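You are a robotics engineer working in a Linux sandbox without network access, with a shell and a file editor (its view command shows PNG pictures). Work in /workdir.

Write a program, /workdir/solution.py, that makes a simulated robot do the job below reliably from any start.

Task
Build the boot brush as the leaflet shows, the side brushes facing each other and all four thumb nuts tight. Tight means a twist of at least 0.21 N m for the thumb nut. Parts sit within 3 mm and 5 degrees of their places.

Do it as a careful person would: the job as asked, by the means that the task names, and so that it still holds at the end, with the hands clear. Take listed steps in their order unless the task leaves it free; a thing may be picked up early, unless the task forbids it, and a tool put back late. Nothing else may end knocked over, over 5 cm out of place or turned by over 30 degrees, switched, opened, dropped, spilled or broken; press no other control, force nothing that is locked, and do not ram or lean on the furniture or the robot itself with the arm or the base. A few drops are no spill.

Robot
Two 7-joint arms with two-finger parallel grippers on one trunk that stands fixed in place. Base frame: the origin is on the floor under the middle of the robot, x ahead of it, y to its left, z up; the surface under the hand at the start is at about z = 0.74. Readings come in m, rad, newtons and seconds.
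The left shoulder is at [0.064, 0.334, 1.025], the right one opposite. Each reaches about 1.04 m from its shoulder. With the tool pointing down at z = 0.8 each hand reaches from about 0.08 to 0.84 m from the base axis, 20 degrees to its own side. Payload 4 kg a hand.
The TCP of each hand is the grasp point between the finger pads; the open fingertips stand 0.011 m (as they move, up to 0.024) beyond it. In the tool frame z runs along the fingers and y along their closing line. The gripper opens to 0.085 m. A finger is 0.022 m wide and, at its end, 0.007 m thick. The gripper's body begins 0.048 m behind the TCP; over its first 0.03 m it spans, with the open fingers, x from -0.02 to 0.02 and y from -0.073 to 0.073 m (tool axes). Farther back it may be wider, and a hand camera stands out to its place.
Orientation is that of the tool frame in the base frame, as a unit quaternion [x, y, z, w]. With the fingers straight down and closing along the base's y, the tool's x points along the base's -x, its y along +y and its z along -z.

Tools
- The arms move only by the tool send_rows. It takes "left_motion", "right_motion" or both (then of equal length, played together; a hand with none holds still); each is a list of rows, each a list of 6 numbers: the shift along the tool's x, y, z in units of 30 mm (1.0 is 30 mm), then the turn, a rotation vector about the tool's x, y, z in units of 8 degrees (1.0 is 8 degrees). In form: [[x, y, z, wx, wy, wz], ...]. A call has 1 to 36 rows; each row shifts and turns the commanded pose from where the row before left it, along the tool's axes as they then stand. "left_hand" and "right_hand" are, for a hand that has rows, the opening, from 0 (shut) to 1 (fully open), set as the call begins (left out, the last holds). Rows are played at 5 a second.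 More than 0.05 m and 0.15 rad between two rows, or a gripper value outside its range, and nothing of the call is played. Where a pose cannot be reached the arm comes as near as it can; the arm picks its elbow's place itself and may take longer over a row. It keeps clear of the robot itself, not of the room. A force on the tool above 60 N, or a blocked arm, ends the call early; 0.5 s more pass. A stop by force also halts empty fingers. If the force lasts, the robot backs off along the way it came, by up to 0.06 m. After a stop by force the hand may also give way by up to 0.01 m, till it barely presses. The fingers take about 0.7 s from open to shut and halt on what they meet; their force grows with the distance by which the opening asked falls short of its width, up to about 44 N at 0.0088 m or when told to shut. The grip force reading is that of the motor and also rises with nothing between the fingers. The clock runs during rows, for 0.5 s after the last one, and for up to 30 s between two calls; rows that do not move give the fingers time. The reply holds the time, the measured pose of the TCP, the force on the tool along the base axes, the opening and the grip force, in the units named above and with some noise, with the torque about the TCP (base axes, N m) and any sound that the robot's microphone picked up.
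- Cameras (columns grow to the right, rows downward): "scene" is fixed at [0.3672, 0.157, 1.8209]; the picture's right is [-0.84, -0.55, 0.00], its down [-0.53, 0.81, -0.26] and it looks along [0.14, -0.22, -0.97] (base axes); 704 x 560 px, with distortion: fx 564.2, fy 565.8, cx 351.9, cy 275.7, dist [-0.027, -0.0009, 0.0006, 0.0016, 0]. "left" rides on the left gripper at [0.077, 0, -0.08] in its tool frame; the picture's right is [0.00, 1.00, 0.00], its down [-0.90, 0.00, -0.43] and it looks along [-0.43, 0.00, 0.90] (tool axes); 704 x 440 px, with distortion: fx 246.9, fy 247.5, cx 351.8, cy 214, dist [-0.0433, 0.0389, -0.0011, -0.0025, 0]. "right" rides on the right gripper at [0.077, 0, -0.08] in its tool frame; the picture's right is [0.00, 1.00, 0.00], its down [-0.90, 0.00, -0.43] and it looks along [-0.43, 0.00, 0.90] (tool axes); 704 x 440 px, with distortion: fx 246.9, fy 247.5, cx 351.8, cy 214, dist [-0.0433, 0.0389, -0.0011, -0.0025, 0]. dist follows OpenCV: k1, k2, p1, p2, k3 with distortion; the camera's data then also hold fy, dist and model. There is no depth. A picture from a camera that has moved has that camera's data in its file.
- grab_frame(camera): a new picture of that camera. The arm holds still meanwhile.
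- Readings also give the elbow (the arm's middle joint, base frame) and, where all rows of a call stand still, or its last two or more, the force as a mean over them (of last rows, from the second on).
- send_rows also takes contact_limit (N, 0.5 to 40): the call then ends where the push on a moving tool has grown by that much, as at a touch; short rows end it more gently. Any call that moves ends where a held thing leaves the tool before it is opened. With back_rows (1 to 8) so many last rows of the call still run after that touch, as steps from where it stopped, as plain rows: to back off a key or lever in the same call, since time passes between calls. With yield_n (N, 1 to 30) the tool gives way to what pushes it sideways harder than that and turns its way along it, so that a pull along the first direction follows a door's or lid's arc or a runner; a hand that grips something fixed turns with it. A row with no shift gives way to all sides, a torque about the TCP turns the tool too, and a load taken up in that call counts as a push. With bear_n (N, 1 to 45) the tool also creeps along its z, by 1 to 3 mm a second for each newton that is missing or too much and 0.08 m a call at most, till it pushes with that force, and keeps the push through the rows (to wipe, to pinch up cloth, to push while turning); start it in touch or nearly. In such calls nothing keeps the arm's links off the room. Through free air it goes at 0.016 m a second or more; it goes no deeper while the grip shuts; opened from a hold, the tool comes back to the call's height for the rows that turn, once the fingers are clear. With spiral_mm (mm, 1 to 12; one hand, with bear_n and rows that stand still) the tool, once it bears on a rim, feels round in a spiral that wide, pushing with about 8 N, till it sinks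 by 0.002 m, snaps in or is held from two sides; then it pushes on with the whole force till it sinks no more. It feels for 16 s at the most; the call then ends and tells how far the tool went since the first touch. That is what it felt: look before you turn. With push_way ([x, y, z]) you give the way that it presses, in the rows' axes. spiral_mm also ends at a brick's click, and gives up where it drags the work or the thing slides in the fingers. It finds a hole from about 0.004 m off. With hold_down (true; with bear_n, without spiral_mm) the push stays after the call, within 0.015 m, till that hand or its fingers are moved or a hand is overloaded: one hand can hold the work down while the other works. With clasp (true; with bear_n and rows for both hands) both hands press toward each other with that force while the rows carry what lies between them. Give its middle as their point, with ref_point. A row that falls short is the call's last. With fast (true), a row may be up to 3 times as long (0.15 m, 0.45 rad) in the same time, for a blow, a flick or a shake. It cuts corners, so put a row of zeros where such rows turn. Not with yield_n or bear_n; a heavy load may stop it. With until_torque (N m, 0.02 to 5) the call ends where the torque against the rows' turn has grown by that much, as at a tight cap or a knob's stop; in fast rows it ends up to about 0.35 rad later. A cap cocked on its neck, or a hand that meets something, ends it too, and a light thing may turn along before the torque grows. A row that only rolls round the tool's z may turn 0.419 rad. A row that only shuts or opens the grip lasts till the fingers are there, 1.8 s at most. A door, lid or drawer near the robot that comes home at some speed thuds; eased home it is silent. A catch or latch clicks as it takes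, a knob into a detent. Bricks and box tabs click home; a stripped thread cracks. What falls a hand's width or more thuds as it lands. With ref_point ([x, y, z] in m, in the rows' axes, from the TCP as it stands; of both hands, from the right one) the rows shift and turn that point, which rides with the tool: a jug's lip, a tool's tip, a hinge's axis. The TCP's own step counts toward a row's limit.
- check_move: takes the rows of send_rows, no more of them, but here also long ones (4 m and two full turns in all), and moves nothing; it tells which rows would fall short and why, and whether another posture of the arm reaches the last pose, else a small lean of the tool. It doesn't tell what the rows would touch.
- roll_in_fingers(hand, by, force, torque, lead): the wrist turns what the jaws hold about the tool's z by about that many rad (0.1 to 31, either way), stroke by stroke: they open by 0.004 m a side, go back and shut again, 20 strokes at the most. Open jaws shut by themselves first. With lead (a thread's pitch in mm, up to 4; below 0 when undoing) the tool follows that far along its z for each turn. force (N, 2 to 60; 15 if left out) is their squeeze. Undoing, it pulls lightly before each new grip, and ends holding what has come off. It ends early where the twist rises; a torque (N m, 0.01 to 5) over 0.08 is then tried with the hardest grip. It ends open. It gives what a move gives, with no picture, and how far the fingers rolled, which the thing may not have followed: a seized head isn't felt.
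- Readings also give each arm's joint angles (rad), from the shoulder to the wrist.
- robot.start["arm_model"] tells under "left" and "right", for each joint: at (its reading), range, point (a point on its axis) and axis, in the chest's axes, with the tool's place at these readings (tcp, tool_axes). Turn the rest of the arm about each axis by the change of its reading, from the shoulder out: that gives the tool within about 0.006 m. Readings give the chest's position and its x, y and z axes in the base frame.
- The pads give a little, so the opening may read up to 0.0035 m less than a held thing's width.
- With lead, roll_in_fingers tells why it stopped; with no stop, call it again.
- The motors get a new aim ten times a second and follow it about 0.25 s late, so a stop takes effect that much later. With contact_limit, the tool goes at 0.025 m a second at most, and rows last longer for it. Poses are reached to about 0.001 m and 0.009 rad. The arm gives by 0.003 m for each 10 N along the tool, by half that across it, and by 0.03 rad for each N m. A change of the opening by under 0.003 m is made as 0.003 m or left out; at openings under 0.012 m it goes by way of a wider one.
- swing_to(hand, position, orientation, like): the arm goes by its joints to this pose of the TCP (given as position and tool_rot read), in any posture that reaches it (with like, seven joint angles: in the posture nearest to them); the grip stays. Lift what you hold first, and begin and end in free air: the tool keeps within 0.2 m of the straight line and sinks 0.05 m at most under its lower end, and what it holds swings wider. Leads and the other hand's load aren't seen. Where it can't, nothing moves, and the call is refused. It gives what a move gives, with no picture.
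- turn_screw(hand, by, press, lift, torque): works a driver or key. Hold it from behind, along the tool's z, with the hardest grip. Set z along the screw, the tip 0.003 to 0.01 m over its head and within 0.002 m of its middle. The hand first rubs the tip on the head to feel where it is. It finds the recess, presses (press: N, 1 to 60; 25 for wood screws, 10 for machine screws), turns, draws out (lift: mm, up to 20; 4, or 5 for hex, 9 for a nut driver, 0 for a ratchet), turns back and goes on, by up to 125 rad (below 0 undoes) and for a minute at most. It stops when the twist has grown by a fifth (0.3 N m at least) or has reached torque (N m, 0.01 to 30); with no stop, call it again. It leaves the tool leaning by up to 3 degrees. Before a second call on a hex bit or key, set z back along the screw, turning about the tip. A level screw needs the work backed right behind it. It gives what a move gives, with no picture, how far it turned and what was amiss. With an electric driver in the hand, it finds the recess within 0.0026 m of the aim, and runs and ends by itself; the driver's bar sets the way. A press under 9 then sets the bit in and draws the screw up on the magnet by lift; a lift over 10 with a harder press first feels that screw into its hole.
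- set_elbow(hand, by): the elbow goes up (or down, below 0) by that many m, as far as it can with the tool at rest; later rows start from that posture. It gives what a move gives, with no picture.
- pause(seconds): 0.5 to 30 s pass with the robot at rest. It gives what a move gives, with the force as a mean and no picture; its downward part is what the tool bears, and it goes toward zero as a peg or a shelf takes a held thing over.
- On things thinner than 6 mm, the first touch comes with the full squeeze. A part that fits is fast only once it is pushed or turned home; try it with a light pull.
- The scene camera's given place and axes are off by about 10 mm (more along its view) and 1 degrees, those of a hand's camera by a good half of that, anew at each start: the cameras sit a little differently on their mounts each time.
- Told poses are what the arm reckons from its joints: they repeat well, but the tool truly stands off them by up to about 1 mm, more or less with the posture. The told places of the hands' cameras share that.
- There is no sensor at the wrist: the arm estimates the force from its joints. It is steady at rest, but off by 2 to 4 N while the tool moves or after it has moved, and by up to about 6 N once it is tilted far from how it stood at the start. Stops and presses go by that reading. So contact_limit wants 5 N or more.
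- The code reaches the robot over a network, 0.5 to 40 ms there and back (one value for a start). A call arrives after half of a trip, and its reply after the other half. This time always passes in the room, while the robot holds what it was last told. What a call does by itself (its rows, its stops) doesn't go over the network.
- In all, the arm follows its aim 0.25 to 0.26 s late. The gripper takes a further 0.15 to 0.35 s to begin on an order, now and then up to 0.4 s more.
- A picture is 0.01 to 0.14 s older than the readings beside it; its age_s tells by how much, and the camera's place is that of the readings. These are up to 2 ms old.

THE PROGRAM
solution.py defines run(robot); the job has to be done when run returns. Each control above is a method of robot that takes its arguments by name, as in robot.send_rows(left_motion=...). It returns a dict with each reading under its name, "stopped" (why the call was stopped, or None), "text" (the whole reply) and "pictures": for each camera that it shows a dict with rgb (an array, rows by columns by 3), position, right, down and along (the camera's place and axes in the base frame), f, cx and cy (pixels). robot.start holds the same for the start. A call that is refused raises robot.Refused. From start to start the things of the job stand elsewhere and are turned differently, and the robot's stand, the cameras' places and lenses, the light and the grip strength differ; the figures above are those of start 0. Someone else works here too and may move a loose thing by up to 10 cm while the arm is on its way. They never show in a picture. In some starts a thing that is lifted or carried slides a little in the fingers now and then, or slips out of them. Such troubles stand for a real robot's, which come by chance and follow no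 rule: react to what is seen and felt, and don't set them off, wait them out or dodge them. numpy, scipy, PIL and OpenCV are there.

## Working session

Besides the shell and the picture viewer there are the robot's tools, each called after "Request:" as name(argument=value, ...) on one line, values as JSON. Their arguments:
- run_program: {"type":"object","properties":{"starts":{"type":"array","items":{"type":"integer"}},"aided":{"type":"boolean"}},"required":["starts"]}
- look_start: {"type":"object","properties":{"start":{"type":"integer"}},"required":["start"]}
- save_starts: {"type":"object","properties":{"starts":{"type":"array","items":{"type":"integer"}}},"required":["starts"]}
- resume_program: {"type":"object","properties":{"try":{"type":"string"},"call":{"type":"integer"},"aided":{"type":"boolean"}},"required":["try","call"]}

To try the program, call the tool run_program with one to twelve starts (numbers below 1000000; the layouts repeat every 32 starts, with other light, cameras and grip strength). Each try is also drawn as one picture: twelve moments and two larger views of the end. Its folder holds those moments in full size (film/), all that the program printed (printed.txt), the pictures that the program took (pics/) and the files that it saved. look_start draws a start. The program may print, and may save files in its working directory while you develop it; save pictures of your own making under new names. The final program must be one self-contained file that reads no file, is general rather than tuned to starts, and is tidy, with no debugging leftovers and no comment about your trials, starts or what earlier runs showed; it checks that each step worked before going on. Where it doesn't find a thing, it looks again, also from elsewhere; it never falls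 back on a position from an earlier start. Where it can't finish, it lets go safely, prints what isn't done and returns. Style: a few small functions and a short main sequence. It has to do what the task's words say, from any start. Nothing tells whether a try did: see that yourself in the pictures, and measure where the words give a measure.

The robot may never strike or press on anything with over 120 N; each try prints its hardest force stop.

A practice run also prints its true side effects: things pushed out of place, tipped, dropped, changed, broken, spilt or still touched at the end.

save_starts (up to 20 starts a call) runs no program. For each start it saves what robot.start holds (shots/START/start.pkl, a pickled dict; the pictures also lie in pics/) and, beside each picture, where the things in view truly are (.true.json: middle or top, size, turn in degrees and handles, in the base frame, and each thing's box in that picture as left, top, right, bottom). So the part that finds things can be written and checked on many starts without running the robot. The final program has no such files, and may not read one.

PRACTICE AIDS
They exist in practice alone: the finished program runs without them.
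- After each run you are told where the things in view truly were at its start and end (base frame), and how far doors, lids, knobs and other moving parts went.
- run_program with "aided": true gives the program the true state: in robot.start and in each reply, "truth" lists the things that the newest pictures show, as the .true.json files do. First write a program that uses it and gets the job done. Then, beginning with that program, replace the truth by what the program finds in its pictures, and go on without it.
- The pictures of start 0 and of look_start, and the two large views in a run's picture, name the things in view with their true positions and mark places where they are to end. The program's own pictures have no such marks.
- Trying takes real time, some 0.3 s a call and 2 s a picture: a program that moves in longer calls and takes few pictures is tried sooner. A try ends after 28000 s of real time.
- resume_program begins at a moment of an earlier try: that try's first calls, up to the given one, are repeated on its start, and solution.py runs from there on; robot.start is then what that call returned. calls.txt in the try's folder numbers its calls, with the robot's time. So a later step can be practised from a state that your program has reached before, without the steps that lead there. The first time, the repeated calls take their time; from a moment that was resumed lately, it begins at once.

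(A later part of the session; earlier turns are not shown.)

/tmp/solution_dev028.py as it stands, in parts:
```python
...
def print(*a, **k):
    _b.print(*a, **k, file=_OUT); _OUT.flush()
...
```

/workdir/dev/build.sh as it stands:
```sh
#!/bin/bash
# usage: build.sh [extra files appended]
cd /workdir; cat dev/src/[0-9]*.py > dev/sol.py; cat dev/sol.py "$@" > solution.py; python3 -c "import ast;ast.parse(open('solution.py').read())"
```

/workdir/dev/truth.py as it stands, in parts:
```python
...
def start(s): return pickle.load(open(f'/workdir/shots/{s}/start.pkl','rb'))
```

```bash
cd /workdir && cat dev/src/20_shapes.py; cat dev/replay.py
```

```text
# ---------------------------------------------------------------- shapes

UNSEEN, BLUE, GREEN, WOOD, RUST, BLACK, WHITE, BRASS, STEEL, HOLE = range(10)


class Solid:
    """A convex upright prism of one colour. A HOLE is only the mouth of a bore, an UNSEEN one a line on an underside."""

    def __init__(self, outline, low, high, colour, sharp=True, creased=True):
        outline = np.asarray(outline, float)
        self.colour = colour
        bottom, top = (np.c_[outline, np.full(len(outline), z)] * MM for z in (low, high))
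        self.corners = np.r_[bottom, top]
        up = np.array([0, 0, 1.0])
        sides = unit(np.cross(np.roll(top, -1, 0) - top, up))
        self.normals = np.r_[sides, [up, -up]]
        self.offsets = np.r_[(sides * top).sum(1), high * MM, -low * MM]
        self.edges = []
        for k in range(len(outline) if sharp else 0):
            following = (k + 1) % len(outline)
            self.add_edge(top[k], top[following], sides[k], -up if colour == UNSEEN else up, creased)
            if high > low:
                self.add_edge(bottom[k], bottom[following], sides[k], -up, creased)
                self.add_edge(bottom[k], top[k], sides[k], sides[k - 1], crease=False)

    def add_edge(self, start, end, face, other_face, crease):
        """Samples an edge: point, direction, both faces' normals, colour, whether it shows as a crease."""
        length = norm(end - start)
        count = int(np.clip(length / (2.5 * MM), 1, 4 + length / (5 * MM)))
        for share in (np.arange(count) + 0.5) / count:
            self.edges.append(np.r_[start + share * (end - start), (end - start) / length,
                                    face, other_face, self.colour, crease])

    def moved(self, frame):
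        other, turn = copy(self), frame[:3, :3].T
        other.corners, other.normals = apply(frame, self.corners), self.normals @ turn
        other.offsets = self.offsets + other.normals @ frame[:3, 3]
        other.edges = [np.r_[apply(frame, edge[:3]), (edge[3:12].reshape(3, 3) @ turn).ravel(), edge[12:]] for edge in self.edges]
        return other

    def gaps(self, points):
        """How far each point lies outside this solid, at least."""
        return (points @ self.normals.T - self.offsets).max(1)

    def hides(self, points, eye):
        """Which of the points this solid hides from the eye."""
        depth = self.offsets - 0.2 * MM - points @ self.normals.T
        rate = (eye - points) @ self.normals.T
        crossing = depth / np.where(abs(rate) < 1e-12, 1e-12, rate)
        enter = np.where(rate < 0, crossing, 0).max(1)
        leave = np.where(rate >= 0, crossing, 1).min(1)
        return np.maximum(enter, 0) < np.minimum(leave, 1)


def box(xs, ys, zs, colour=BLACK, sharp=True, creased=True):
    (x0, x1), (y0, y1) = sorted(xs), sorted(ys)
    return Solid([(x0, y0), (x1, y0), (x1, y1), (x0, y1)], *zs, colour, sharp, creased)


def rod(x, y, diameter, zs, colour, sharp=True):
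    angles = np.linspace(0, 2 * np.pi, 12 if diameter < 12 else 32, endpoint=False)
    radius = diameter / 2 / np.cos(angles[1] / 2)
    return Solid(np.c_[x + radius * np.cos(angles), y + radius * np.sin(angles)], *zs, colour, sharp)


def bore(x, y, diameter, z):
    return rod(x, y, diameter, (z, z), HOLE)


def ring_below(diameter):
    return rod(0, 0, diameter, (0, 0), UNSEEN)


def with_shoulders(block):
    """A sole brush's block, sampled closely where its long edges come out from under the bristles."""
    block = block.moved(np.eye(4))
    for x, end, side in product((51.5, 52.2, 52.9, 53.6), (-1, 1), (-1, 1)):
        point = np.array([end * x, side * 18, 15]) * MM
        block.add_edge(point, point + (0.1 * MM, 0, 0), (0, side, 0), (0, 0, 1), crease=False)
    return block


@dataclass(eq=False)
class Kind:
    """A kind of thing. Its frame lies under its middle, x along its length; the fingers close along y."""
    name: str
    solids: list
    colour: int                 # the colour that gives it away
    period: float               # it looks the same after this turn about z; 0 if it is round
    count: int = 1
    sides: tuple = (0, 0)       # y of the faces that the fingers take
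    tip_height: float = 0       # of the fingertips over its underside
    grip_offsets: tuple = (0,)  # where along x it may be taken
    entry: float = 0            # how far it slides down its pins, posts or slots
    bites: tuple = ()           # pieces (axis, xs, ys, zs) that may be squeezed along that axis to pick it up anyhow
    reversible: bool = False    # whether it is the same upside down
    slack: float = 10           # how far above its seat it may seem to stop and yet be home
    most_lean: float = 56       # of the tool, in degrees, as it fits the part
    most_slew: float = 0        # by how many degrees the closing fingers may turn it
    rolls: tuple = (0,)         # the turns about x, in degrees, at which it stands on the table

    def __post_init__(self):
        self.edges = np.array([edge for solid in self.solids for edge in solid.edges])
        self.corners = np.concatenate([solid.corners for solid in self.solids])
        self.skin = np.r_[self.corners, self.edges[:, :3]]
        self.middle = (self.corners.min(0) + self.corners.max(0)) / 2
        self.size = np.ptp(self.corners, axis=0)
        self.width = (self.sides[1] - self.sides[0]) * MM

    def resting(self, middle, angle, roll=0):
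        """The pose in which it stands on the table, with its middle at this place and with this heading."""
        frame = spin(angle) @ pose(turn=(roll * DEG, 0, 0))
        frame[:3, 3] = *(middle[:2] - apply(frame, self.middle)[:2]), TABLE - apply(frame, self.corners)[:, 2].min()
        return frame

    def alike(self, frame):
        """The poses that cannot be told from this one."""
        return np.array([frame @ spin(angle) for angle in np.arange(0, 2 * np.pi - 0.01, self.period or 15 * DEG)])

    def turned_over(self, frame):
        """The pose with the other side up, and the first solid in the same place."""
        middle = self.solids[0].corners.mean(0)
        return frame @ pose(middle) @ DOWN @ pose(-middle)

    def coincides(self, frame, other, distance, angle):
        """Whether it lies much the same in both poses."""
        offset = inv(frame) @ other
        twist = abs((heading(offset) + self.period / 2) % self.period - self.period / 2) if self.period else 0
        return norm(apply(offset, self.middle) - self.middle) < distance and max(slant(offset), twist) < angle


PLATE = 13.7
PINS = list(product((-62, 0, 62), (-36, 36)))
POSTS = list(product((-66.9, 53.1), (-100, 100)))
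SLOT = -114
THREAD = 7.5     # a nut that is set on its post has this far to go

BASE = Kind("base", [box((-129.4, 92.7), (-124.5, 124.5), (0, 12.5), GREEN)]
            + [rod(x, y, 6.4, (22.8, 23.8), WHITE) for x, y in PINS]
            + [rod(x, y, 7.5, (PLATE, 88.5), GREEN) for x, y in POSTS]
            + [rod(x, y, 7.5, (88.5, 96.7), WHITE) for x, y in POSTS]
            + [rod(x, y, 6, (96.7, 101), WHITE) for x, y in POSTS]
            + [box((SLOT - 8.3, SLOT + 8.3), (58.1 * s, 77.6 * s), (PLATE, 41.3), GREEN) for s in (-1, 1)],
            GREEN, 2 * np.pi)
SOLE = Kind("sole brush", [box((-55, 55), (-18, 18), (0, 15), WOOD, creased=False)]
            + [box((-51, 51), (y - 2.9, y + 2.9), (15, 39), BLACK, sharp=False) for y in (-13.2, -4.4, 4.4, 13.2)],
            BLACK, np.pi, 3, (-18, 18), 3, (0, -15, 15), 10,
            ((1, (-53, 53), (-18, 18), (0, 15)), (1, (-50, 50), (-16, 16), (19, 39)), (2, (-50, 50), (-16, 16), (0, 39))),
            slack=5.5, most_slew=8)
HELD_SOLE = replace(SOLE, solids=[with_shoulders(SOLE.solids[0])] + SOLE.solids[1:])
BAR = Kind("mud bar", [box((-70, 70), (-2, 2), (10, 52), STEEL, creased=False),
                       box((-69.1, 69.1), (-1.1, 1.1), (8, 8), UNSEEN, sharp=False), box((-69.1, 69.1), (-1.1, 1.1), (54, 54), STEEL)],
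           STEEL, np.pi, 1, (-2, 2), 34, (0, -20, 20, -40, 40), 28,
           ((1, (-70, 70), (-2, 2), (8, 54)), (2, (-70, 70), (-2, 2), (8, 54))), reversible=True, most_slew=16)
BLOCK = Kind("bar block", [box((-40, 40), (-28, 28), (0, 8), WOOD), box((-40, 40), (-12, 12), (8, 26), WOOD)], WOOD, np.pi)
# The mud bar as it stands in its block.
RACK = replace(BAR, solids=BLOCK.solids + BAR.solids, colour=WOOD, reversible=False, bites=((1, (-70, 70), (-2, 2), (33, 54)),))
SPACER = Kind("spacer", [rod(0, 0, 22, (0.6, 34.4), WHITE), rod(0, 0, 20, (0, 0.6), WHITE, sharp=False), bore(0, 0, 8.7, 34.4)],
              WHITE, 0, 4, (-11, 11), 22, (0,), 87.3,
              ((1, (-4, 4), (-11, 11), (0, 35)), (2, (-7, 7), (-7, 7), (0, 35))), reversible=True)
SIDE = Kind("side brush", [box((-85, 85), (-13, 13), (0, 40), WOOD),
                           box((-78, 78), (13, 42), (3, 37), RUST, sharp=False),
                           bore(-60, 0, 9.2, 40), bore(60, 0, 9.2, 40)],
            RUST, 2 * np.pi, 2, (-13, 42), 18, (0, -20, 20), 52.3,
            ((1, (-78, 78), (-13, 42), (3, 37)), (2, (-85, 85), (-13, 13), (0, 40))), reversible=True, most_slew=8, rolls=(0, -6))
NUT = Kind("thumb nut", [rod(0, 0, 29, (5.4, 16.5), BRASS), rod(0, 0, 16, (0, 5.4), BRASS, sharp=False), bore(0, 0, 8.6, 16.5),
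                        ring_below(8.6), ring_below(16)],
           BRASS, 0, 4, (-15, 15), 4, (0,), 4.8,
           ((1, (-4, 4), (-15, 15), (5.4, 16.5)), (2, (-5.5, 5.5), (-5.5, 5.5), (0, 16.5))), slack=1.3, most_lean=1)


SEATS = ([(SOLE, pose((x * MM, 0, PLATE * MM)) @ spin(np.pi / 2)) for x in (0, -62, 62)]
         + [(BAR, pose((SLOT * MM, 0, (PLATE - 8) * MM)) @ spin(np.pi / 2))]
         + [(SPACER, pose(np.multiply((x, y, PLATE), MM))) for x, y in POSTS]
         + [(SIDE, pose(np.multiply((-6.9, y, PLATE + 35), MM)) @ spin(turn)) for y, turn in ((-100, 0), (100, np.pi))]
         + [(NUT, pose(np.multiply((x, y, PLATE + 75 + THREAD), MM))) for x, y in POSTS])


def fingertip(width):
    """How far the fingertips stand beyond the TCP at this opening."""
    return np.sqrt((57.1 * MM) ** 2 - (width / 2 - 4.9 * MM) ** 2) - 31.8 * MM


def fingers(width):
    """The fingers and their links at this opening, as boxes in the tool frame."""
    half, tip = width / 2 / MM, fingertip(width) / MM
    solids = [box((-20, 20), (-half - 33, half + 33), (-78, -48), sharp=False)]
    for s in (-1, 1):
        solids += [box((-11, 11), (s * half, s * (half + 7.5)), (tip - 7, tip), sharp=False),
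                   box((-11, 11), (s * half, s * (half + 13.5)), (tip - 38, tip - 7), sharp=False),
                   box((-18, 18), (s * half * 0.7, s * (half + 31)), (-48, tip - 39), sharp=False)]
    return solids


HAND_BODY = [box((-20, 20), (-72, 72), (-95, -62), sharp=False), rod(0, 0, 84, (-310, -98), BLACK, sharp=False),
             box((40, 100), (-18, 18), (-120, -80), sharp=False), box((-58, -30), (-18, 18), (-120, -82), sharp=False),
             box((35, 86), (-47, 47), (-172, -134), sharp=False)]


@lru_cache
def hand_points(width):
    """Points all over the hand at this opening, in the tool frame."""
    points = []
    for solid in fingers(width) + HAND_BODY:
        inner = lattice(solid.corners.min(0), solid.corners.max(0), 9 * MM)
        points.append(inner[abs(solid.gaps(inner)) < 3 * MM])
    return np.concatenate(points)


@dataclass(eq=False)
class Thing:
    kind: Kind
    pose: np.ndarray

    @property
    def middle(self):
        return apply(self.pose, self.kind.middle)

    @property
    def foot(self):
        """How far its lowest point is over the table."""
        return apply(self.pose, self.kind.corners)[:, 2].min() - TABLE

    @property
    def top(self):
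        return apply(self.pose, self.kind.corners)[:, 2].max()

    @property
    def upright(self):
        return slant(self.pose) < 7 * DEG and abs(self.foot) < MM


def assembly(parts):
    """The base with these parts on it, as one shape."""
    return replace(BASE, solids=BASE.solids + [solid.moved(part.pose) for part in parts for solid in part.kind.solids])


def carried(frame, things):
    """The things, whose poses are given in this frame, in the robot's frame."""
    return [Thing(thing.kind, frame @ thing.pose) for thing in things]


from off import *
import json,glob,os
def picview(d,n,mount=None,width=0.085):
    f=glob.glob(f'{d}/pics/{n:03d}_*.json')[0]; side=os.path.basename(f)[4:-5]
    pic=json.load(open(f)); pic['rgb']=cv2.imread(f[:-4]+'png')[...,::-1].copy()
    C=np.eye(4); C[:3,:3]=Rotation.from_matrix(np.c_[pic['right'],pic['down'],pic['along']]).as_matrix(); C[:3,3]=pic['position']
    T=C@inv(CAMERA)
    e=dict(side=side,reading={side+'_position':T[:3,3],side+'_tool_rot':Rotation.from_matrix(T[:3,:3]).as_quat(),side+'_width':width},mount=CAMERA if mount is None else mount)
    return View(FakeHand(e),pic)
def pics(d): return [(int(os.path.basename(f)[:3]),os.path.basename(f)[4:-5]) for f in sorted(glob.glob(d+'/pics/*.json')) if not os.path.basename(f).startswith('000')]
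def calib(d,ns):
    V=[picview(d,n) for n in ns]; F=[(v,f) for v,f in zip(V,map(find_base,V)) if f is not None]
    return fit_mount(*zip(*F))
def surveyed(d):
    P=pics(d); b=Bench(Rob(start(int(d.split('start')[1])%32))); M={}
    for h,ns in ((b.hands[1],P[4:10]),(b.hands[0],P[10:16])):
        M[h.side],B,miss=calib(d,[n for n,_ in ns]); h.mount=M[h.side]
    b.base=Thing(BASE,B); views=[picview(d,n,M[s]) for n,s in P[:16]]
    for kind,view in product(b.missing(),views): b.discover(view,kind)
    b.map_table(views); return b,M
```

```bash
cd /workdir && bash dev/build.sh dev/dbg.py dev/trace.py && sed -n 255,278p runs/049_start428/calls.txt
```

```text
255 502.9 s send_rows
256 502.9 s grab_frame
257 505.3 s send_rows
258 506.5 s send_rows
259 506.5 s grab_frame
260 507.7 s send_rows
261 510.4 s send_rows
262 512.6 s send_rows
263 514.7 s send_rows
264 515.8 s send_rows
265 516.9 s send_rows
266 519.5 s send_rows
267 525.9 s send_rows
268 525.9 s grab_frame
269 532.8 s send_rows
270 538.5 s send_rows
271 538.5 s grab_frame
272 542.1 s send_rows
273 542.1 s grab_frame
274 545.7 s send_rows
275 545.7 s grab_frame
276 549.4 s send_rows
277 549.4 s grab_frame
278 556.6 s send_rows
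```

Request:
run_program(starts=[428], aided=true)

```text
start 428: the program ran to its end; ended at 1494 s after 389 calls; force stops 0; side effects: none; picture: runs/050_start428/film.png
truly, at the start (base frame, m): boot brush base middle [0.53, 0.098, 0.79], turned -90.0 degrees; sole brush middle [0.484, 0.518, 0.759], turned -87.0 degrees; sole brush middle [0.425, 0.324, 0.759], turned -87.0 degrees; sole brush middle [0.607, 0.45, 0.759], turned -61.0 degrees; mud bar middle [0.776, 0.348, 0.771], turned -118.0 degrees; side brush middle [0.588, 0.296, 0.76], turned 86.0 degrees; side brush middle [0.577, -0.117, 0.76], turned 91.0 degrees; post spacer middle [0.446, -0.193, 0.757], turned -42.0 degrees; post spacer middle [0.783, -0.179, 0.757], turned -26.0 degrees; post spacer middle [0.369, 0.039, 0.757], turned 18.0 degrees; post spacer middle [0.404, -0.337, 0.757], turned -172.0 degrees; thumb nut middle [0.485, -0.247, 0.748], turned -78.0 degrees; thumb nut middle [0.803, -0.047, 0.748], turned -121.0 degrees; thumb nut middle [0.57, -0.222, 0.748], turned -73.0 degrees; thumb nut middle [0.531, -0.362, 0.748], turned 135.0 degrees
truly, at the end (base frame, m): boot brush base middle [0.53, 0.098, 0.79], turned -90.0 degrees; sole brush middle [0.548, 0.098, 0.773], turned 90.0 degrees; sole brush middle [0.611, 0.097, 0.773], turned -90.0 degrees; sole brush middle [0.486, 0.099, 0.773], turned -90.0 degrees; mud bar middle [0.434, 0.099, 0.777], turned -90.0 degrees; side brush middle [0.54, 0.012, 0.809], turned 90.0 degrees; side brush middle [0.542, 0.184, 0.809], turned -90.0 degrees; post spacer middle [0.481, -0.002, 0.771], turned -28.0 degrees; post spacer middle [0.602, 0.198, 0.771], turned 2.0 degrees; post spacer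 middle [0.482, 0.198, 0.771], turned 129.0 degrees; post spacer middle [0.601, -0.003, 0.771], turned -173.0 degrees; thumb nut middle [0.482, 0.198, 0.837], turned -65.0 degrees; thumb nut middle [0.602, 0.197, 0.837], turned -46.0 degrees; thumb nut middle [0.601, -0.003, 0.837], turned -74.0 degrees; thumb nut middle [0.481, -0.002, 0.837], turned 152.0 degrees
```

```bash
cd /workdir && bash dev/build.sh && cmp solution.py dev/clean_v8.py && echo same && ls runs/050_start428 && grep -n "== 1[0-3]\|press_home\|SETBACK\|check_load\|nut_height\|seen_at" runs/050_start428/log.txt | tail -60 | cut -c1-220
```

```text
same
calls.txt
film
film.png
log.txt
pics
printed.txt
solution.py
views.pkl
284:  press_home [v58 cpu0.0] True above -1.3 aside [-0.7  -0.05]
287:  seen_at [v59 cpu0.0] True spacer edges 0.92 [ 0.12  0.23 -0.08] [-0.17  0.05  0.  ] true-est [ 0.9  -0.15 -0.77] yaw 2.0 tilt 0
294:  seen_at [v60 cpu0.0] True side brush edges 0.97 [0. 0. 0.] [ 0.  0. -0.] true-est [ 0.04 -1.77  0.  ] yaw 86.0 tilt 6
298:  seen_at [v61 cpu0.0] True side brush edges 0.95 [ 0. -0.  0.] [0. 0. 0.] true-est [-0.06 -1.71  0.  ] yaw 86.0 tilt 6
304:  check_load [v62 cpu0.4] side brush slid(tool axes) [-0.3  -0.55  0.15] [-0.03  0.25 -0.1 ] edges 0.73 true-est [ 0.1  -1.25 -0.05] yaw 90.0 tilt 5
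307:  check_load [v63 cpu0.4] side brush slid(tool axes) [ 0.07 -0.4  -0.67] [-0.04 -0.04  0.26] edges 0.93 true-est [ 0.22 -1.15 -1.12] yaw 90.0 tilt 5
312:  press_home [v63 cpu0.0] False above 59.9 aside [-0.14 -0.31]
314:  check_load [v64 cpu0.4] side brush slid(tool axes) [-0.02  0.61 -2.1 ] [ 0.03  0.01 -0.18] edges 0.63 true-est [ 0.57 -0.73 -1.22] yaw 90.0 tilt 1
318:  press_home [v64 cpu0.0] True above 1.4 aside [ 0.08 -0.03]
321:  seen_at [v65 cpu0.0] True side brush edges 1.0 [-1.16  0.2  -0.01] [-0.63  0.23 -0.01] true-est [-0.16 -0.41  0.59] yaw 90.0 tilt 2
327:  seen_at [v66 cpu0.0] True side brush edges 1.0 [ 0. -0. -0.] [-0. -0.  0.] true-est [-0.49  0.23  0.22] yaw 91.0 tilt 6
331:  seen_at [v67 cpu0.0] True side brush edges 0.88 [ 0.01 -0.   -0.  ] [-0. -0.  0.] true-est [-0.36  0.1   0.22] yaw 91.0 tilt 6
337:  check_load [v68 cpu0.5] side brush slid(tool axes) [-0.25  0.08  0.72] [-0.16 -0.28 -0.29] edges 0.92 true-est [ 0.43 -0.2   0.28] yaw -90.0 tilt 0
340:  check_load [v69 cpu0.5] side brush slid(tool axes) [ 0.02 -0.   -0.  ] [-0.15 -0.09 -0.03] edges 0.93 true-est [0.32 0.07 0.07] yaw -90.0 tilt 1
346:  press_home [v69 cpu0.0] True above -1.5 aside [-0.07  0.08]
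349:  seen_at [v70 cpu0.0] True side brush edges 0.99 [ 0.6   0.29 -0.61] [-1.24 -0.07 -0.03] true-est [0.58 0.15 0.63] yaw -90.0 tilt 1
351:== 10 thumb nut
356:  seen_at [v71 cpu0.0] True thumb nut edges 0.95 [ 0.01 -0.    0.  ] [ 0.    0.   -0.11] true-est [-0.83 -0.56 -0.25] yaw 135.0 tilt 0
360:  seen_at [v72 cpu0.0] True thumb nut edges 0.86 [ 0. -0.  0.] [ 0.    0.   -0.07] true-est [-0.2  -0.59 -0.25] yaw 135.0 tilt 0
366:  check_load [v73 cpu0.4] thumb nut slid(tool axes) [-0.2   0.01 -0.15] [-0.03  0.01  0.  ] edges 0.74 true-est [ 0.85 -0.68  0.3 ] yaw 165.0 tilt 0
369:  check_load [v74 cpu0.4] thumb nut slid(tool axes) [0.01 0.09 0.01] [-0.02  0.02  0.  ] edges 0.67 true-est [ 0.69 -0.41  0.21] yaw 166.0 tilt 0
373:  press_home [v74 cpu0.0] True above 0.6 aside [0.22 0.03]
376:  seen_at [v75 cpu0.0] True thumb nut edges 0.82 [-0.74  0.09  1.  ] [0.34 2.12 0.11] true-est [ 0.44 -0.3  -0.11] yaw 165.0 tilt 0
377:== 10 thumb nut (fitted)
380:  nut_height [v76 cpu0.6] to go 8.1 edges 0.47 true-est [ 0.68 -0.31  0.24] yaw 165.0 tilt 0
388:  nut_height [v77 cpu0.6] to go -0.2 edges 0.79 true-est [1.91 0.71 1.58] yaw 151.0 tilt 0
389:== 11 thumb nut
393:  seen_at [v78 cpu0.0] True thumb nut edges 0.97 [-0.01  0.01  0.  ] [0.   0.   0.21] true-est [ 1.1   0.22 -0.25] yaw -78.0 tilt 0
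397:  seen_at [v79 cpu0.0] True thumb nut edges 0.91 [-0.01  0.    0.  ] [0.  0.  0.3] true-est [ 0.74  0.22 -0.25] yaw -78.0 tilt 0
403:  check_load [v80 cpu0.4] thumb nut slid(tool axes) [-0.22  0.01 -0.15] [-0.01  0.04 -0.  ] edges 0.71 true-est [ 0.63 -0.77 -0.1 ] yaw -50.0 tilt 0
406:  check_load [v81 cpu0.4] thumb nut slid(tool axes) [-0.02 -0.03 -0.01] [-0.01  0.03  0.  ] edges 0.67 true-est [ 0.61 -0.21 -0.01] yaw -49.0 tilt 1
412:  press_home [v81 cpu0.0] True above 0.5 aside [-0.01 -0.43]
415:  seen_at [v82 cpu0.0] True thumb nut edges 0.77 [0.2  0.71 0.48] [ 0.25 -1.64  0.08] true-est [ 1.24 -0.21  0.27] yaw -50.0 tilt 0
416:== 11 thumb nut (fitted)
419:  nut_height [v83 cpu0.6] to go 6.7 edges 0.37 true-est [1.47 0.62 1.72] yaw -50.0 tilt 0
427:  nut_height [v84 cpu0.8] to go 1.0 edges 0.73 true-est [ 1.01 -0.1  -1.01] yaw -65.0 tilt 0
428:== 12 thumb nut
432:  seen_at [v85 cpu0.0] True thumb nut edges 0.95 [-0.  0.  0.] [0.   0.   0.03] true-est [ 0.53 -0.17 -0.25] yaw -73.0 tilt 0
436:  seen_at [v86 cpu0.0] True thumb nut edges 0.88 [-0.    0.01  0.  ] [0.   0.   0.02] true-est [ 0.25  0.12 -0.25] yaw -73.0 tilt 0
442:  check_load [v87 cpu0.4] thumb nut slid(tool axes) [-0.01 -0.08  0.  ] [-0.03  0.04  0.  ] edges 0.71 true-est [ 0.85 -0.17 -0.25] yaw -59.0 tilt 0
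445:  check_load [v88 cpu0.4] thumb nut slid(tool axes) [-0.    0.01  0.01] [-0.05  0.04  0.  ] edges 0.71 true-est [ 0.3  -0.36  0.46] yaw -58.0 tilt 0
450:  press_home [v88 cpu0.0] True above -0.3 aside [-0.37 -0.47]
453:  seen_at [v89 cpu0.0] True thumb nut edges 0.8 [-0.13 -0.31  0.7 ] [0.2  2.1  0.14] true-est [ 0.35 -1.06 -0.64] yaw -58.0 tilt 0
454:== 12 thumb nut (fitted)
457:  nut_height [v90 cpu0.6] to go 7.5 edges 0.45 true-est [ 0.64 -0.79  0.33] yaw -58.0 tilt 0
465:  nut_height [v91 cpu0.8] to go 0.6 edges 0.8 true-est [ 1.01 -0.42 -0.45] yaw -74.0 tilt 0
466:== 13 thumb nut
470:  seen_at [v92 cpu0.0] True thumb nut edges 0.98 [-0.  0.  0.] [ 0.    0.   -0.04] true-est [ 0.22 -0.37 -0.25] yaw -121.0 tilt 0
474:  seen_at [v93 cpu0.0] True thumb nut edges 0.9 [0.   0.01 0.  ] [ 0.    0.   -0.21] true-est [ 0.27 -0.38 -0.25] yaw -121.0 tilt 0
486:  seen_at [v94 cpu0.0] True thumb nut edges 1.0 [-0.  0.  0.] [0.   0.   0.02] true-est [ 0.85  0.28 -0.25] yaw -61.0 tilt 0
487:== 13 thumb nut
492:  seen_at [v95 cpu0.0] True thumb nut edges 0.92 [ 0.01 -0.01  0.  ] [ 0.    0.   -0.05] true-est [-0.11  0.6  -0.25] yaw -61.0 tilt 0
496:  seen_at [v96 cpu0.0] True thumb nut edges 0.77 [ 0.02 -0.05  0.  ] [ 0.    0.   -0.03] true-est [-0.01  0.47 -0.25] yaw -61.0 tilt 0
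502:  check_load [v97 cpu0.4] thumb nut slid(tool axes) [-0.01  0.06  0.01] [-0.03  0.04 -0.01] edges 0.77 true-est [ 0.21 -0.15 -0.14] yaw -31.0 tilt 0
505:  check_load [v98 cpu0.4] thumb nut slid(tool axes) [0.01 0.05 0.02] [-0.03  0.03 -0.  ] edges 0.73 true-est [ 0.43 -0.39  0.28] yaw -31.0 tilt 0
511:  press_home [v98 cpu0.0] True above 0.6 aside [ 0.04 -0.25]
514:  seen_at [v99 cpu0.0] True thumb nut edges 0.85 [0.49 0.03 0.44] [ 0.5  -1.57  0.01] true-est [ 0.24 -0.09  0.17] yaw -31.0 tilt 0
515:== 13 thumb nut (fitted)
518:  nut_height [v100 cpu0.8] to go 7.5 edges 0.38 true-est [ 0.45 -0.32  0.54] yaw -31.0 tilt 0
527:  nut_height [v101 cpu0.5] to go 0.2 edges 0.86 true-est [ 0.21 -0.85 -0.1 ] yaw -46.0 tilt 0
```

```bash
cd /workdir && sed -n 360,416p runs/050_start428/log.txt | cut -c1-200; cat > solution.py <<'EOF'
import numpy as np
def show(tag, r):
    print(tag, r.get('time'), np.round(np.array(r['right_position'])*1000,1), np.round(r['right_tool_rot'],4), 'w', r['right_width'], 'F', r['right_force'], 'T', r['right_torque'], 'grip', r['right_grasp_force'], r.get('stopped'))
def truth(r):
    for t in r.get('truth') or []:
        if 'nut' in t['name'] or 'base' in t['name'] or 'spacer' in t['name']: print('   ', t)
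def run(robot):
    show('start', robot.start); print(robot.start.get('text','')[:1500])
    r = robot.grab_frame(camera='right'); truth(r)
    w = robot.start['right_width']
    r = robot.send_rows(right_motion=[[0]*6]*5, right_hand=(w+0.008)/0.085); show('open', r); print(r['text'][:600])
    r = robot.grab_frame(camera='right'); truth(r)
    r = robot.pause(seconds=1)
    r = robot.grab_frame(camera='right'); truth(r)
EOF
```

```text
  seen_at [v72 cpu0.0] True thumb nut edges 0.86 [ 0. -0.  0.] [ 0.    0.   -0.07] true-est [-0.2  -0.59 -0.25] yaw 135.0 tilt 0
  approach [v72 cpu0.8] right thumb nut at [ 531.2  -361.41  740.  ] h-0.18 s0.00 lean 0/0 off [-0.   0.  28.4] w30+8 goal [480.69  -1.26 836.2 ] h-150.43 s0.00 cost 0.01 true-est [-0.2  -0.59 -0.25] 
    #263 t510 r 2  p[ 531.5 -361.4  818.6] w46.0 F[ 0.1 -1.8  1.4]     
    #264 t513 r 3 {'contact_limit': 10} p[ 530.6 -361.9  767.9] w46.0 F[0.4 0.  2. ]     
    #265 t515 r 5 {'right_hand': 0.0} p[ 530.4 -361.9  768.3] w28.8 F[-0.1 -0.8  1.5]     
    #266 t521 r 29  p[479.6  -1.5 895.6] w28.8 F[ 0.4 -1.3 -0.4]     
  check_load [v73 cpu0.4] thumb nut slid(tool axes) [-0.2   0.01 -0.15] [-0.03  0.01  0.  ] edges 0.74 true-est [ 0.85 -0.68  0.3 ] yaw 165.0 tilt 0
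  refit_base [v73 cpu0.5] seat moved [-0.69 -0.78 -0.32] [-0.08  0.03  0.13] edges 0.76 0.82
    #268 t523 r 2  p[479.7  -1.7 896.7] w28.8 F[-0.1 -1.6 -0.6]     
  check_load [v74 cpu0.4] thumb nut slid(tool axes) [0.01 0.09 0.01] [-0.02  0.02  0.  ] edges 0.67 true-est [ 0.69 -0.41  0.21] yaw 166.0 tilt 0
  refit_base [v74 cpu0.4] seat moved [ 0.32 -0.02 -0.33] [-0.05  0.01 -0.04] edges 0.8 0.82
    #270 t525 r 2  p[479.7  -2.2 876.4] w28.8 F[ 1.1 -1.3 -0.9]     
    #271 t527 r 9 {'contact_limit': 8} p[479.8  -2.  864.6] w28.8 F[ 0.6 -0.3  2.9] STOP stopped in row 7 (right hand): the force on the tool changed    
  press_home [v74 cpu0.0] True above 0.6 aside [0.22 0.03]
    #273 t530 r 5 {'right_hand': 0.433} p[479.8  -2.  864.6] w37.2 F[ 0.7 -0.4  2.1]     
    #274 t531 r 2  p[479.6  -2.5 884.8] w37.2 F[-0.8 -0.9 -0.3]     
  seen_at [v75 cpu0.0] True thumb nut edges 0.82 [-0.74  0.09  1.  ] [0.34 2.12 0.11] true-est [ 0.44 -0.3  -0.11] yaw 165.0 tilt 0
== 10 thumb nut (fitted)
    #276 t533 r 5 {'right_hand': 0.447} p[479.5  -1.2 897.2] w37.2 F[-0.6 -1.3  0.6]     
  refit_base [v76 cpu0.4] seat moved [ 0.33 -0.14 -0.3 ] [-0.14 -0.04 -0.02] edges 0.79 0.7
  nut_height [v76 cpu0.6] to go 8.1 edges 0.47 true-est [ 0.68 -0.31  0.24] yaw 165.0 tilt 0
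    #278 t536 r 2 {'contact_limit': 10} p[480.2  -1.8 864.9] w37.2 F[-0.5 -2.5  2. ]     
    #279 t601 r roll_in_fingers {'by': 31, 'force': 15, 'torque': 0.35, 'lead': 1.25} p[479.8  -1.8 863.1] w45.2 F[ 0.2 -0.9  0.3]   16.057  
    #280 t662 r roll_in_fingers {'by': 31, 'force': 15, 'torque': 0.35, 'lead': 1.25} p[480.3  -1.9 860.6] w45.2 F[-0.1  0.   0.1]   12.566  
    #281 t728 r roll_in_fingers {'by': 31, 'force': 15, 'torque': 0.35, 'lead': 1.25} p[480.3  -1.8 859.8] w45.5 F[-0.3 -0.5  1.5] STOP the twist at the wrist rose to the torque asked for  9.547  
    #282 t730 r 5 {'right_hand': 0.541} p[480.3  -1.8 859.8] w45.5 F[-0.4 -0.5  1.4]     
    #283 t731 r 2  p[480.6  -1.6 895.9] w45.5 F[-0.3 -0.5 -0.7]     
  refit_base [v77 cpu0.4] seat moved [-0.95 -0.93 -1.34] [ 0.14  0.03 -0.3 ] edges 0.76 0.77
  nut_height [v77 cpu0.6] to go -0.2 edges 0.79 true-est [1.91 0.71 1.58] yaw 151.0 tilt 0
== 11 thumb nut
  choose_plan [v77 cpu0.3] right thumb nut at [ 484.47 -247.05  740.  ] h0.00 s0.00 lean 0/0 off [ 0.  -0.  28.4] w30+8 goal [480.98 197.58 836.2 ] h44.39 s0.00 cost 0.02
    #285 t735 r 10 {'right_hand': 1.0} p[ 483.9 -247.   881.2] w85.3 F[-0.3  1.  -1.3]     
  observe [v78 cpu0.1] 4
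  seen_at [v78 cpu0.0] True thumb nut edges 0.97 [-0.01  0.01  0.  ] [0.   0.   0.21] true-est [ 1.1   0.22 -0.25] yaw -78.0 tilt 0
    #287 t738 r 5 {'right_hand': 0.541} p[ 483.8 -247.1  881.2] w46.5 F[-0.3  0.9 -1.2]     
    #288 t739 r 3 {'right_hand': 0.541} p[ 484.  -247.1  818.2] w46.5 F[ 0.7 -0.2  1. ]     
  observe [v79 cpu0.1] 4
  seen_at [v79 cpu0.0] True thumb nut edges 0.91 [-0.01  0.    0.  ] [0.  0.  0.3] true-est [ 0.74  0.22 -0.25] yaw -78.0 tilt 0
  approach [v79 cpu0.8] right thumb nut at [ 484.26 -247.22  740.  ] h0.51 s0.00 lean 0/0 off [ 0.  -0.  28.4] w30+8 goal [480.98 197.58 836.2 ] h44.39 s0.00 cost 0.02 true-est [ 0.74  0.22 -0.25] yaw
    #290 t740 r 2  p[ 484.1 -247.1  818.6] w46.5 F[ 1.3 -0.3  1.3]     
    #291 t743 r 3 {'contact_limit': 10} p[ 484.2 -247.6  768.3] w46.5 F[ 0.  -0.6  0.5]     
    #292 t745 r 5 {'right_hand': 0.0} p[ 484.3 -247.7  768.4] w30.0 F[ 0.1 -0.9  0.4]     
    #293 t752 r 33  p[483.4 197.8 897.1] w30.0 F[-1.  -1.7 -0.9]     
  check_load [v80 cpu0.4] thumb nut slid(tool axes) [-0.22  0.01 -0.15] [-0.01  0.04 -0.  ] edges 0.71 true-est [ 0.63 -0.77 -0.1 ] yaw -50.0 tilt 0
  refit_base [v80 cpu0.4] seat moved [0.   0.42 0.02] [-0.09  0.03  0.34] edges 0.64 0.72
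    #295 t754 r 2  p[481.6 198.4 897. ] w30.0 F[ 0.4 -1.3 -1. ]     
  check_load [v81 cpu0.4] thumb nut slid(tool axes) [-0.02 -0.03 -0.01] [-0.01  0.03  0.  ] edges 0.67 true-est [ 0.61 -0.21 -0.01] yaw -49.0 tilt 1
  refit_base [v81 cpu0.4] seat moved [ 0.51 -0.13 -0.2 ] [-0.13  0.08  0.06] edges 0.67 0.79
    #297 t756 r 2  p[481.8 197.2 876.7] w30.0 F[-1.1 -0.9 -0.4]     
    #298 t757 r 2  p[480.6 198.3 877.3] w30.0 F[-1.  -1.1 -0.4]     
    #299 t758 r 2  p[481.2 197.8 876.7] w30.0 F[-0.3 -1.  -0.8]     
    #300 t760 r 9 {'contact_limit': 8} p[481.1 198.2 864.7] w30.0 F[ 0.  -0.6  2.6] STOP stopped in row 7 (right hand): the force on the tool changed    
  press_home [v81 cpu0.0] True above 0.5 aside [-0.01 -0.43]
    #302 t763 r 5 {'right_hand': 0.447} p[481.1 198.2 864.7] w38.0 F[ 0.4 -0.7  2.5]     
    #303 t764 r 2  p[481.4 198.4 884.9] w38.0 F[0.3 0.  0.3]     
  seen_at [v82 cpu0.0] True thumb nut edges 0.77 [0.2  0.71 0.48] [ 0.25 -1.64  0.08] true-est [ 1.24 -0.21  0.27] yaw -50.0 tilt 0
== 11 thumb nut (fitted)
```

Request:
resume_program(try="049_start428", call=322, aided=true)

```text
start 428: the program ran to its end; ended at 894 s after 5 calls; force stops 0; side effects: none; picture: runs/051_start428/film.png
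truly, at the start (base frame, m): boot brush base middle [0.53, 0.098, 0.79], turned -90.0 degrees; sole brush middle [0.484, 0.518, 0.759], turned -87.0 degrees; sole brush middle [0.425, 0.324, 0.759], turned -87.0 degrees; sole brush middle [0.607, 0.45, 0.759], turned -61.0 degrees; mud bar middle [0.776, 0.348, 0.771], turned -118.0 degrees; side brush middle [0.588, 0.296, 0.76], turned 86.0 degrees; side brush middle [0.577, -0.117, 0.76], turned 91.0 degrees; post spacer middle [0.446, -0.193, 0.757], turned -42.0 degrees; post spacer middle [0.783, -0.179, 0.757], turned -26.0 degrees; post spacer middle [0.369, 0.039, 0.757], turned 18.0 degrees; post spacer middle [0.404, -0.337, 0.757], turned -172.0 degrees; thumb nut middle [0.485, -0.247, 0.748], turned -78.0 degrees; thumb nut middle [0.803, -0.047, 0.748], turned -121.0 degrees; thumb nut middle [0.57, -0.222, 0.748], turned -73.0 degrees; thumb nut middle [0.531, -0.362, 0.748], turned 135.0 degrees
truly, at the end (base frame, m): boot brush base middle [0.53, 0.098, 0.79], turned -90.0 degrees; sole brush middle [0.549, 0.098, 0.773], turned 90.0 degrees; sole brush middle [0.611, 0.097, 0.773], turned -90.0 degrees; sole brush middle [0.487, 0.098, 0.773], turned -90.0 degrees; mud bar middle [0.434, 0.099, 0.777], turned -90.0 degrees; side brush middle [0.542, 0.012, 0.809], turned 90.0 degrees; side brush middle [0.541, 0.183, 0.809], turned -90.0 degrees; post spacer middle [0.481, -0.002, 0.771], turned -28.0 degrees; post spacer middle [0.602, 0.198, 0.772], turned 17.0 degrees; post spacer middle [0.601, -0.002, 0.771], turned 17.0 degrees; post spacer middle [0.482, 0.198, 0.772], turned -144.0 degrees; thumb nut middle [0.485, -0.247, 0.748], turned -78.0 degrees; thumb nut middle [0.803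, -0.047, 0.748], turned -121.0 degrees; thumb nut middle [0.482, 0.198, 0.845], turned -60.0 degrees; thumb nut middle [0.481, -0.002, 0.837], turned 141.0 degrees; bar block middle [0.775, 0.348, 0.753], turned -28.0 degrees
oot_top_z': [0.74, 0.841]}
    {'name': 'post spacer', 'centre': [0.481, -0.002, 0.771], 'size': [0.022, 0.022, 0.035], 'yaw': -28.0, 'tilt': 0, 'foot_top_z': [0.754, 0.789]}
    {'name': 'post spacer', 'centre': [0.602, 0.198, 0.772], 'size': [0.022, 0.022, 0.035], 'yaw': 17.0, 'tilt': 0, 'foot_top_z': [0.754, 0.789]}
    {'name': 'post spacer', 'centre': [0.601, -0.002, 0.771], 'size': [0.022, 0.022, 0.035], 'yaw': 17.0, 'tilt': 0, 'foot_top_z': [0.754, 0.789]}
    {'name': 'post spacer', 'centre': [0.482, 0.198, 0.772], 'size': [0.022, 0.022, 0.035], 'yaw': -144.0, 'tilt': 0, 'foot_top_z': [0.754, 0.789]}
    {'name': 'thumb nut', 'centre': [0.485, -0.247, 0.748], 'size': [0.03, 0.03, 0.017], 'yaw': -78.0, 'tilt': 0, 'foot_top_z': [0.74, 0.757]}
    {'name': 'thumb nut', 'centre': [0.803, -0.047, 0.748], 'size': [0.03, 0.03, 0.017], 'yaw': -121.0, 'tilt': 0, 'foot_top_z': [0.74, 0.757]}
    {'name': 'thumb nut', 'centre': [0.482, 0.198, 0.845], 'size': [0.03, 0.03, 0.017], 'yaw': -60.0, 'tilt': 0, 'foot_top_z': [0.836, 0.853]}
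    {'name': 'thumb nut', 'centre': [0.481, -0.002, 0.837], 'size': [0.03, 0.03, 0.017], 'yaw': 141.0, 'tilt': 0, 'foot_top_z': [0.829, 0.846]}
    {'name': 'boot brush base', 'centre': [0.53, 0.098, 0.79], 'size': [0.25, 0.223, 0.101], 'yaw': -90.0, 'tilt': 0, 'foot_top_z': [0.74, 0.841]}
    {'name': 'post spacer', 'centre': [0.481, -0.002, 0.771], 'size': [0.022, 0.022, 0.035], 'yaw': -28.0, 'tilt': 0, 'foot_top_z': [0.754, 0.789]}
    {'name': 'post spacer', 'centre': [0.602, 0.198, 0.772], 'size': [0.022, 0.022, 0.035], 'yaw': 17.0, 'tilt': 0, 'foot_top_z': [0.754, 0.789]}
    {'name': 'post spacer', 'centre': [0.601, -0.002, 0.771], 'size': [0.022, 0.022, 0.035], 'yaw': 17.0, 'tilt': 0, 'foot_top_z': [0.754, 0.789]}
    {'name': 'post spacer', 'centre': [0.482, 0.198, 0.772], 'size': [0.022, 0.022, 0.035], 'yaw': -144.0, 'tilt': 0, 'foot_top_z': [0.754, 0.789]}
    {'name': 'thumb nut', 'centre': [0.485, -0.247, 0.748], 'size': [0.03, 0.03, 0.017], 'yaw': -78.0, 'tilt': 0, 'foot_top_z': [0.74, 0.757]}
    {'name': 'thumb nut', 'centre': [0.803, -0.047, 0.748], 'size': [0.03, 0.03, 0.017], 'yaw': -121.0, 'tilt': 0, 'foot_top_z': [0.74, 0.757]}
    {'name': 'thumb nut', 'centre': [0.482, 0.198, 0.845], 'size': [0.03, 0.03, 0.017], 'yaw': -60.0, 'tilt': 0, 'foot_top_z': [0.836, 0.853]}
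    {'name': 'thumb nut', 'centre': [0.481, -0.002, 0.837], 'size': [0.03, 0.03, 0.017], 'yaw': 141.0, 'tilt': 0, 'foot_top_z': [0.829, 0.846]}
```

```bash
cd /workdir && bash dev/build.sh && cmp solution.py dev/clean_v8.py && echo same && grep -v "spacer\|base'" runs/051_start428/printed.txt | cut -c1-330 | head -60; ls runs/051_start428/pics | grep png | tail -5; tail -8 runs/051_start428/calls.txt
```

```text
same
start 890.4 [482.  199.4 868.6] [ 0.926  0.379 -0.002  0.005] w 0.0293 F [0.8, -0.3, -0.4] T [-0.33, -0.04, -0.11] grip 28.1 None
time: 890.4
left_position: [0.4803, 0.5301, 1.0511]
left_tool_rot: [0.998, 0.07, 0.002, 0.001]
left_force: [0.6, 1.0, -2.3]
left_mean force: [0.58, 1.04, -2.34]
left_torque: [-0.14, 0.04, 0.03]
left_width: 0.0853
left_grasp_force: 0.0
left_joint angles: [-0.578, 0.387, -0.194, 1.367, 0.072, 1.391, 0.243]
left_elbow: [0.189, 0.421, 1.415]
right_position: [0.482, 0.1994, 0.8686]
right_tool_rot: [0.926, 0.379, -0.002, 0.005]
right_force: [0.8, -0.3, -0.4]
right_mean force: [0.87, -0.34, -0.44]
right_torque: [-0.33, -0.04, -0.11]
right_width: 0.0293
right_grasp_force: 28.1
right_joint angles: [0.857, 1.077, -0.15, 0.654, 0.14, 1.424, -0.173]
right_elbow: [0.306, -0.0539, 1.2251]
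chest position: [-0.0001, 0.0, 1.0247]
chest axes: [[1.0, 0.0, 0.0], [0.0, 1.0, 0.0], [0.0, 0.0, 1.0]]
    {'name': 'thumb nut', 'centre': [0.485, -0.247, 0.748], 'size': [0.03, 0.03, 0.017], 'yaw': -78.0, 'tilt': 0, 'foot_top_z': [0.74, 0.757]}
    {'name': 'thumb nut', 'centre': [0.803, -0.047, 0.748], 'size': [0.03, 0.03, 0.017], 'yaw': -121.0, 'tilt': 0, 'foot_top_z': [0.74, 0.757]}
    {'name': 'thumb nut', 'centre': [0.483, 0.199, 0.848], 'size': [0.03, 0.03, 0.017], 'yaw': -59.0, 'tilt': 2, 'foot_top_z': [0.839, 0.858]}
    {'name': 'thumb nut', 'centre': [0.481, -0.002, 0.837], 'size': [0.03, 0.03, 0.017], 'yaw': 141.0, 'tilt': 0, 'foot_top_z': [0.829, 0.846]}
open 892.4 [482.3 199.8 868.9] [ 0.926  0.379 -0.002  0.005] w 0.0372 F [0.4, -0.4, 0.0] T [-0.31, -0.17, -0.11] grip 0.1 None
time: 892.4
left_position: [0.4803, 0.5301, 1.0511]
left_tool_rot: [0.998, 0.07, 0.003, 0.001]
left_force: [0.6, 1.1, -2.3]
left_mean force: [0.6, 1.06, -2.32]
left_torque: [-0.16, 0.04, 0.03]
left_width: 0.0853
left_grasp_force: 0.1
left_joint angles: [-0.578, 0.387, -0.194, 1.367, 0.072, 1.391, 0.243]
left_elbow: [0.189, 0.421, 1.415]
right_position: [0.4823, 0.1998, 0.8689]
right_tool_rot: [0.926, 0.379, -0.002, 0.005]
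right_force: [0.4, -0.4, 0.0]
right_mean force: [0.37, -0.49, 0.07]
right_torque: [-0.31, -0.17, -0.11]
right_width: 0.0372
right_grasp_force: 0.1
right_joint angles: [0.857,
    {'name': 'thumb nut', 'centre': [0.485, -0.247, 0.748], 'size': [0.03, 0.03, 0.017], 'yaw': -78.0, 'tilt': 0, 'foot_top_z': [0.74, 0.757]}
    {'name': 'thumb nut', 'centre': [0.803, -0.047, 0.748], 'size': [0.03, 0.03, 0.017], 'yaw': -121.0, 'tilt': 0, 'foot_top_z': [0.74, 0.757]}
    {'name': 'thumb nut', 'centre': [0.482, 0.198, 0.845], 'size': [0.03, 0.03, 0.017], 'yaw': -60.0, 'tilt': 0, 'foot_top_z': [0.836, 0.853]}
    {'name': 'thumb nut', 'centre': [0.481, -0.002, 0.837], 'size': [0.03, 0.03, 0.017], 'yaw': 141.0, 'tilt': 0, 'foot_top_z': [0.829, 0.846]}
    {'name': 'thumb nut', 'centre': [0.485, -0.247, 0.748], 'size': [0.03, 0.03, 0.017], 'yaw': -78.0, 'tilt': 0, 'foot_top_z': [0.74, 0.757]}
    {'name': 'thumb nut', 'centre': [0.803, -0.047, 0.748], 'size': [0.03, 0.03, 0.017], 'yaw': -121.0, 'tilt': 0, 'foot_top_z': [0.74, 0.757]}
    {'name': 'thumb nut', 'centre': [0.482, 0.198, 0.845], 'size': [0.03, 0.03, 0.017], 'yaw': -60.0, 'tilt': 0, 'foot_top_z': [0.836, 0.853]}
    {'name': 'thumb nut', 'centre': [0.481, -0.002, 0.837], 'size': [0.03, 0.03, 0.017], 'yaw': 141.0, 'tilt': 0, 'foot_top_z': [0.829, 0.846]}
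368_right.png
371_right.png
373_right.png
320 887.1 s send_rows
321 889.1 s send_rows
322 890.4 s pause
323 890.4 s grab_frame
324 892.4 s send_rows
325 892.4 s grab_frame
326 893.9 s pause
327 893.9 s grab_frame
```

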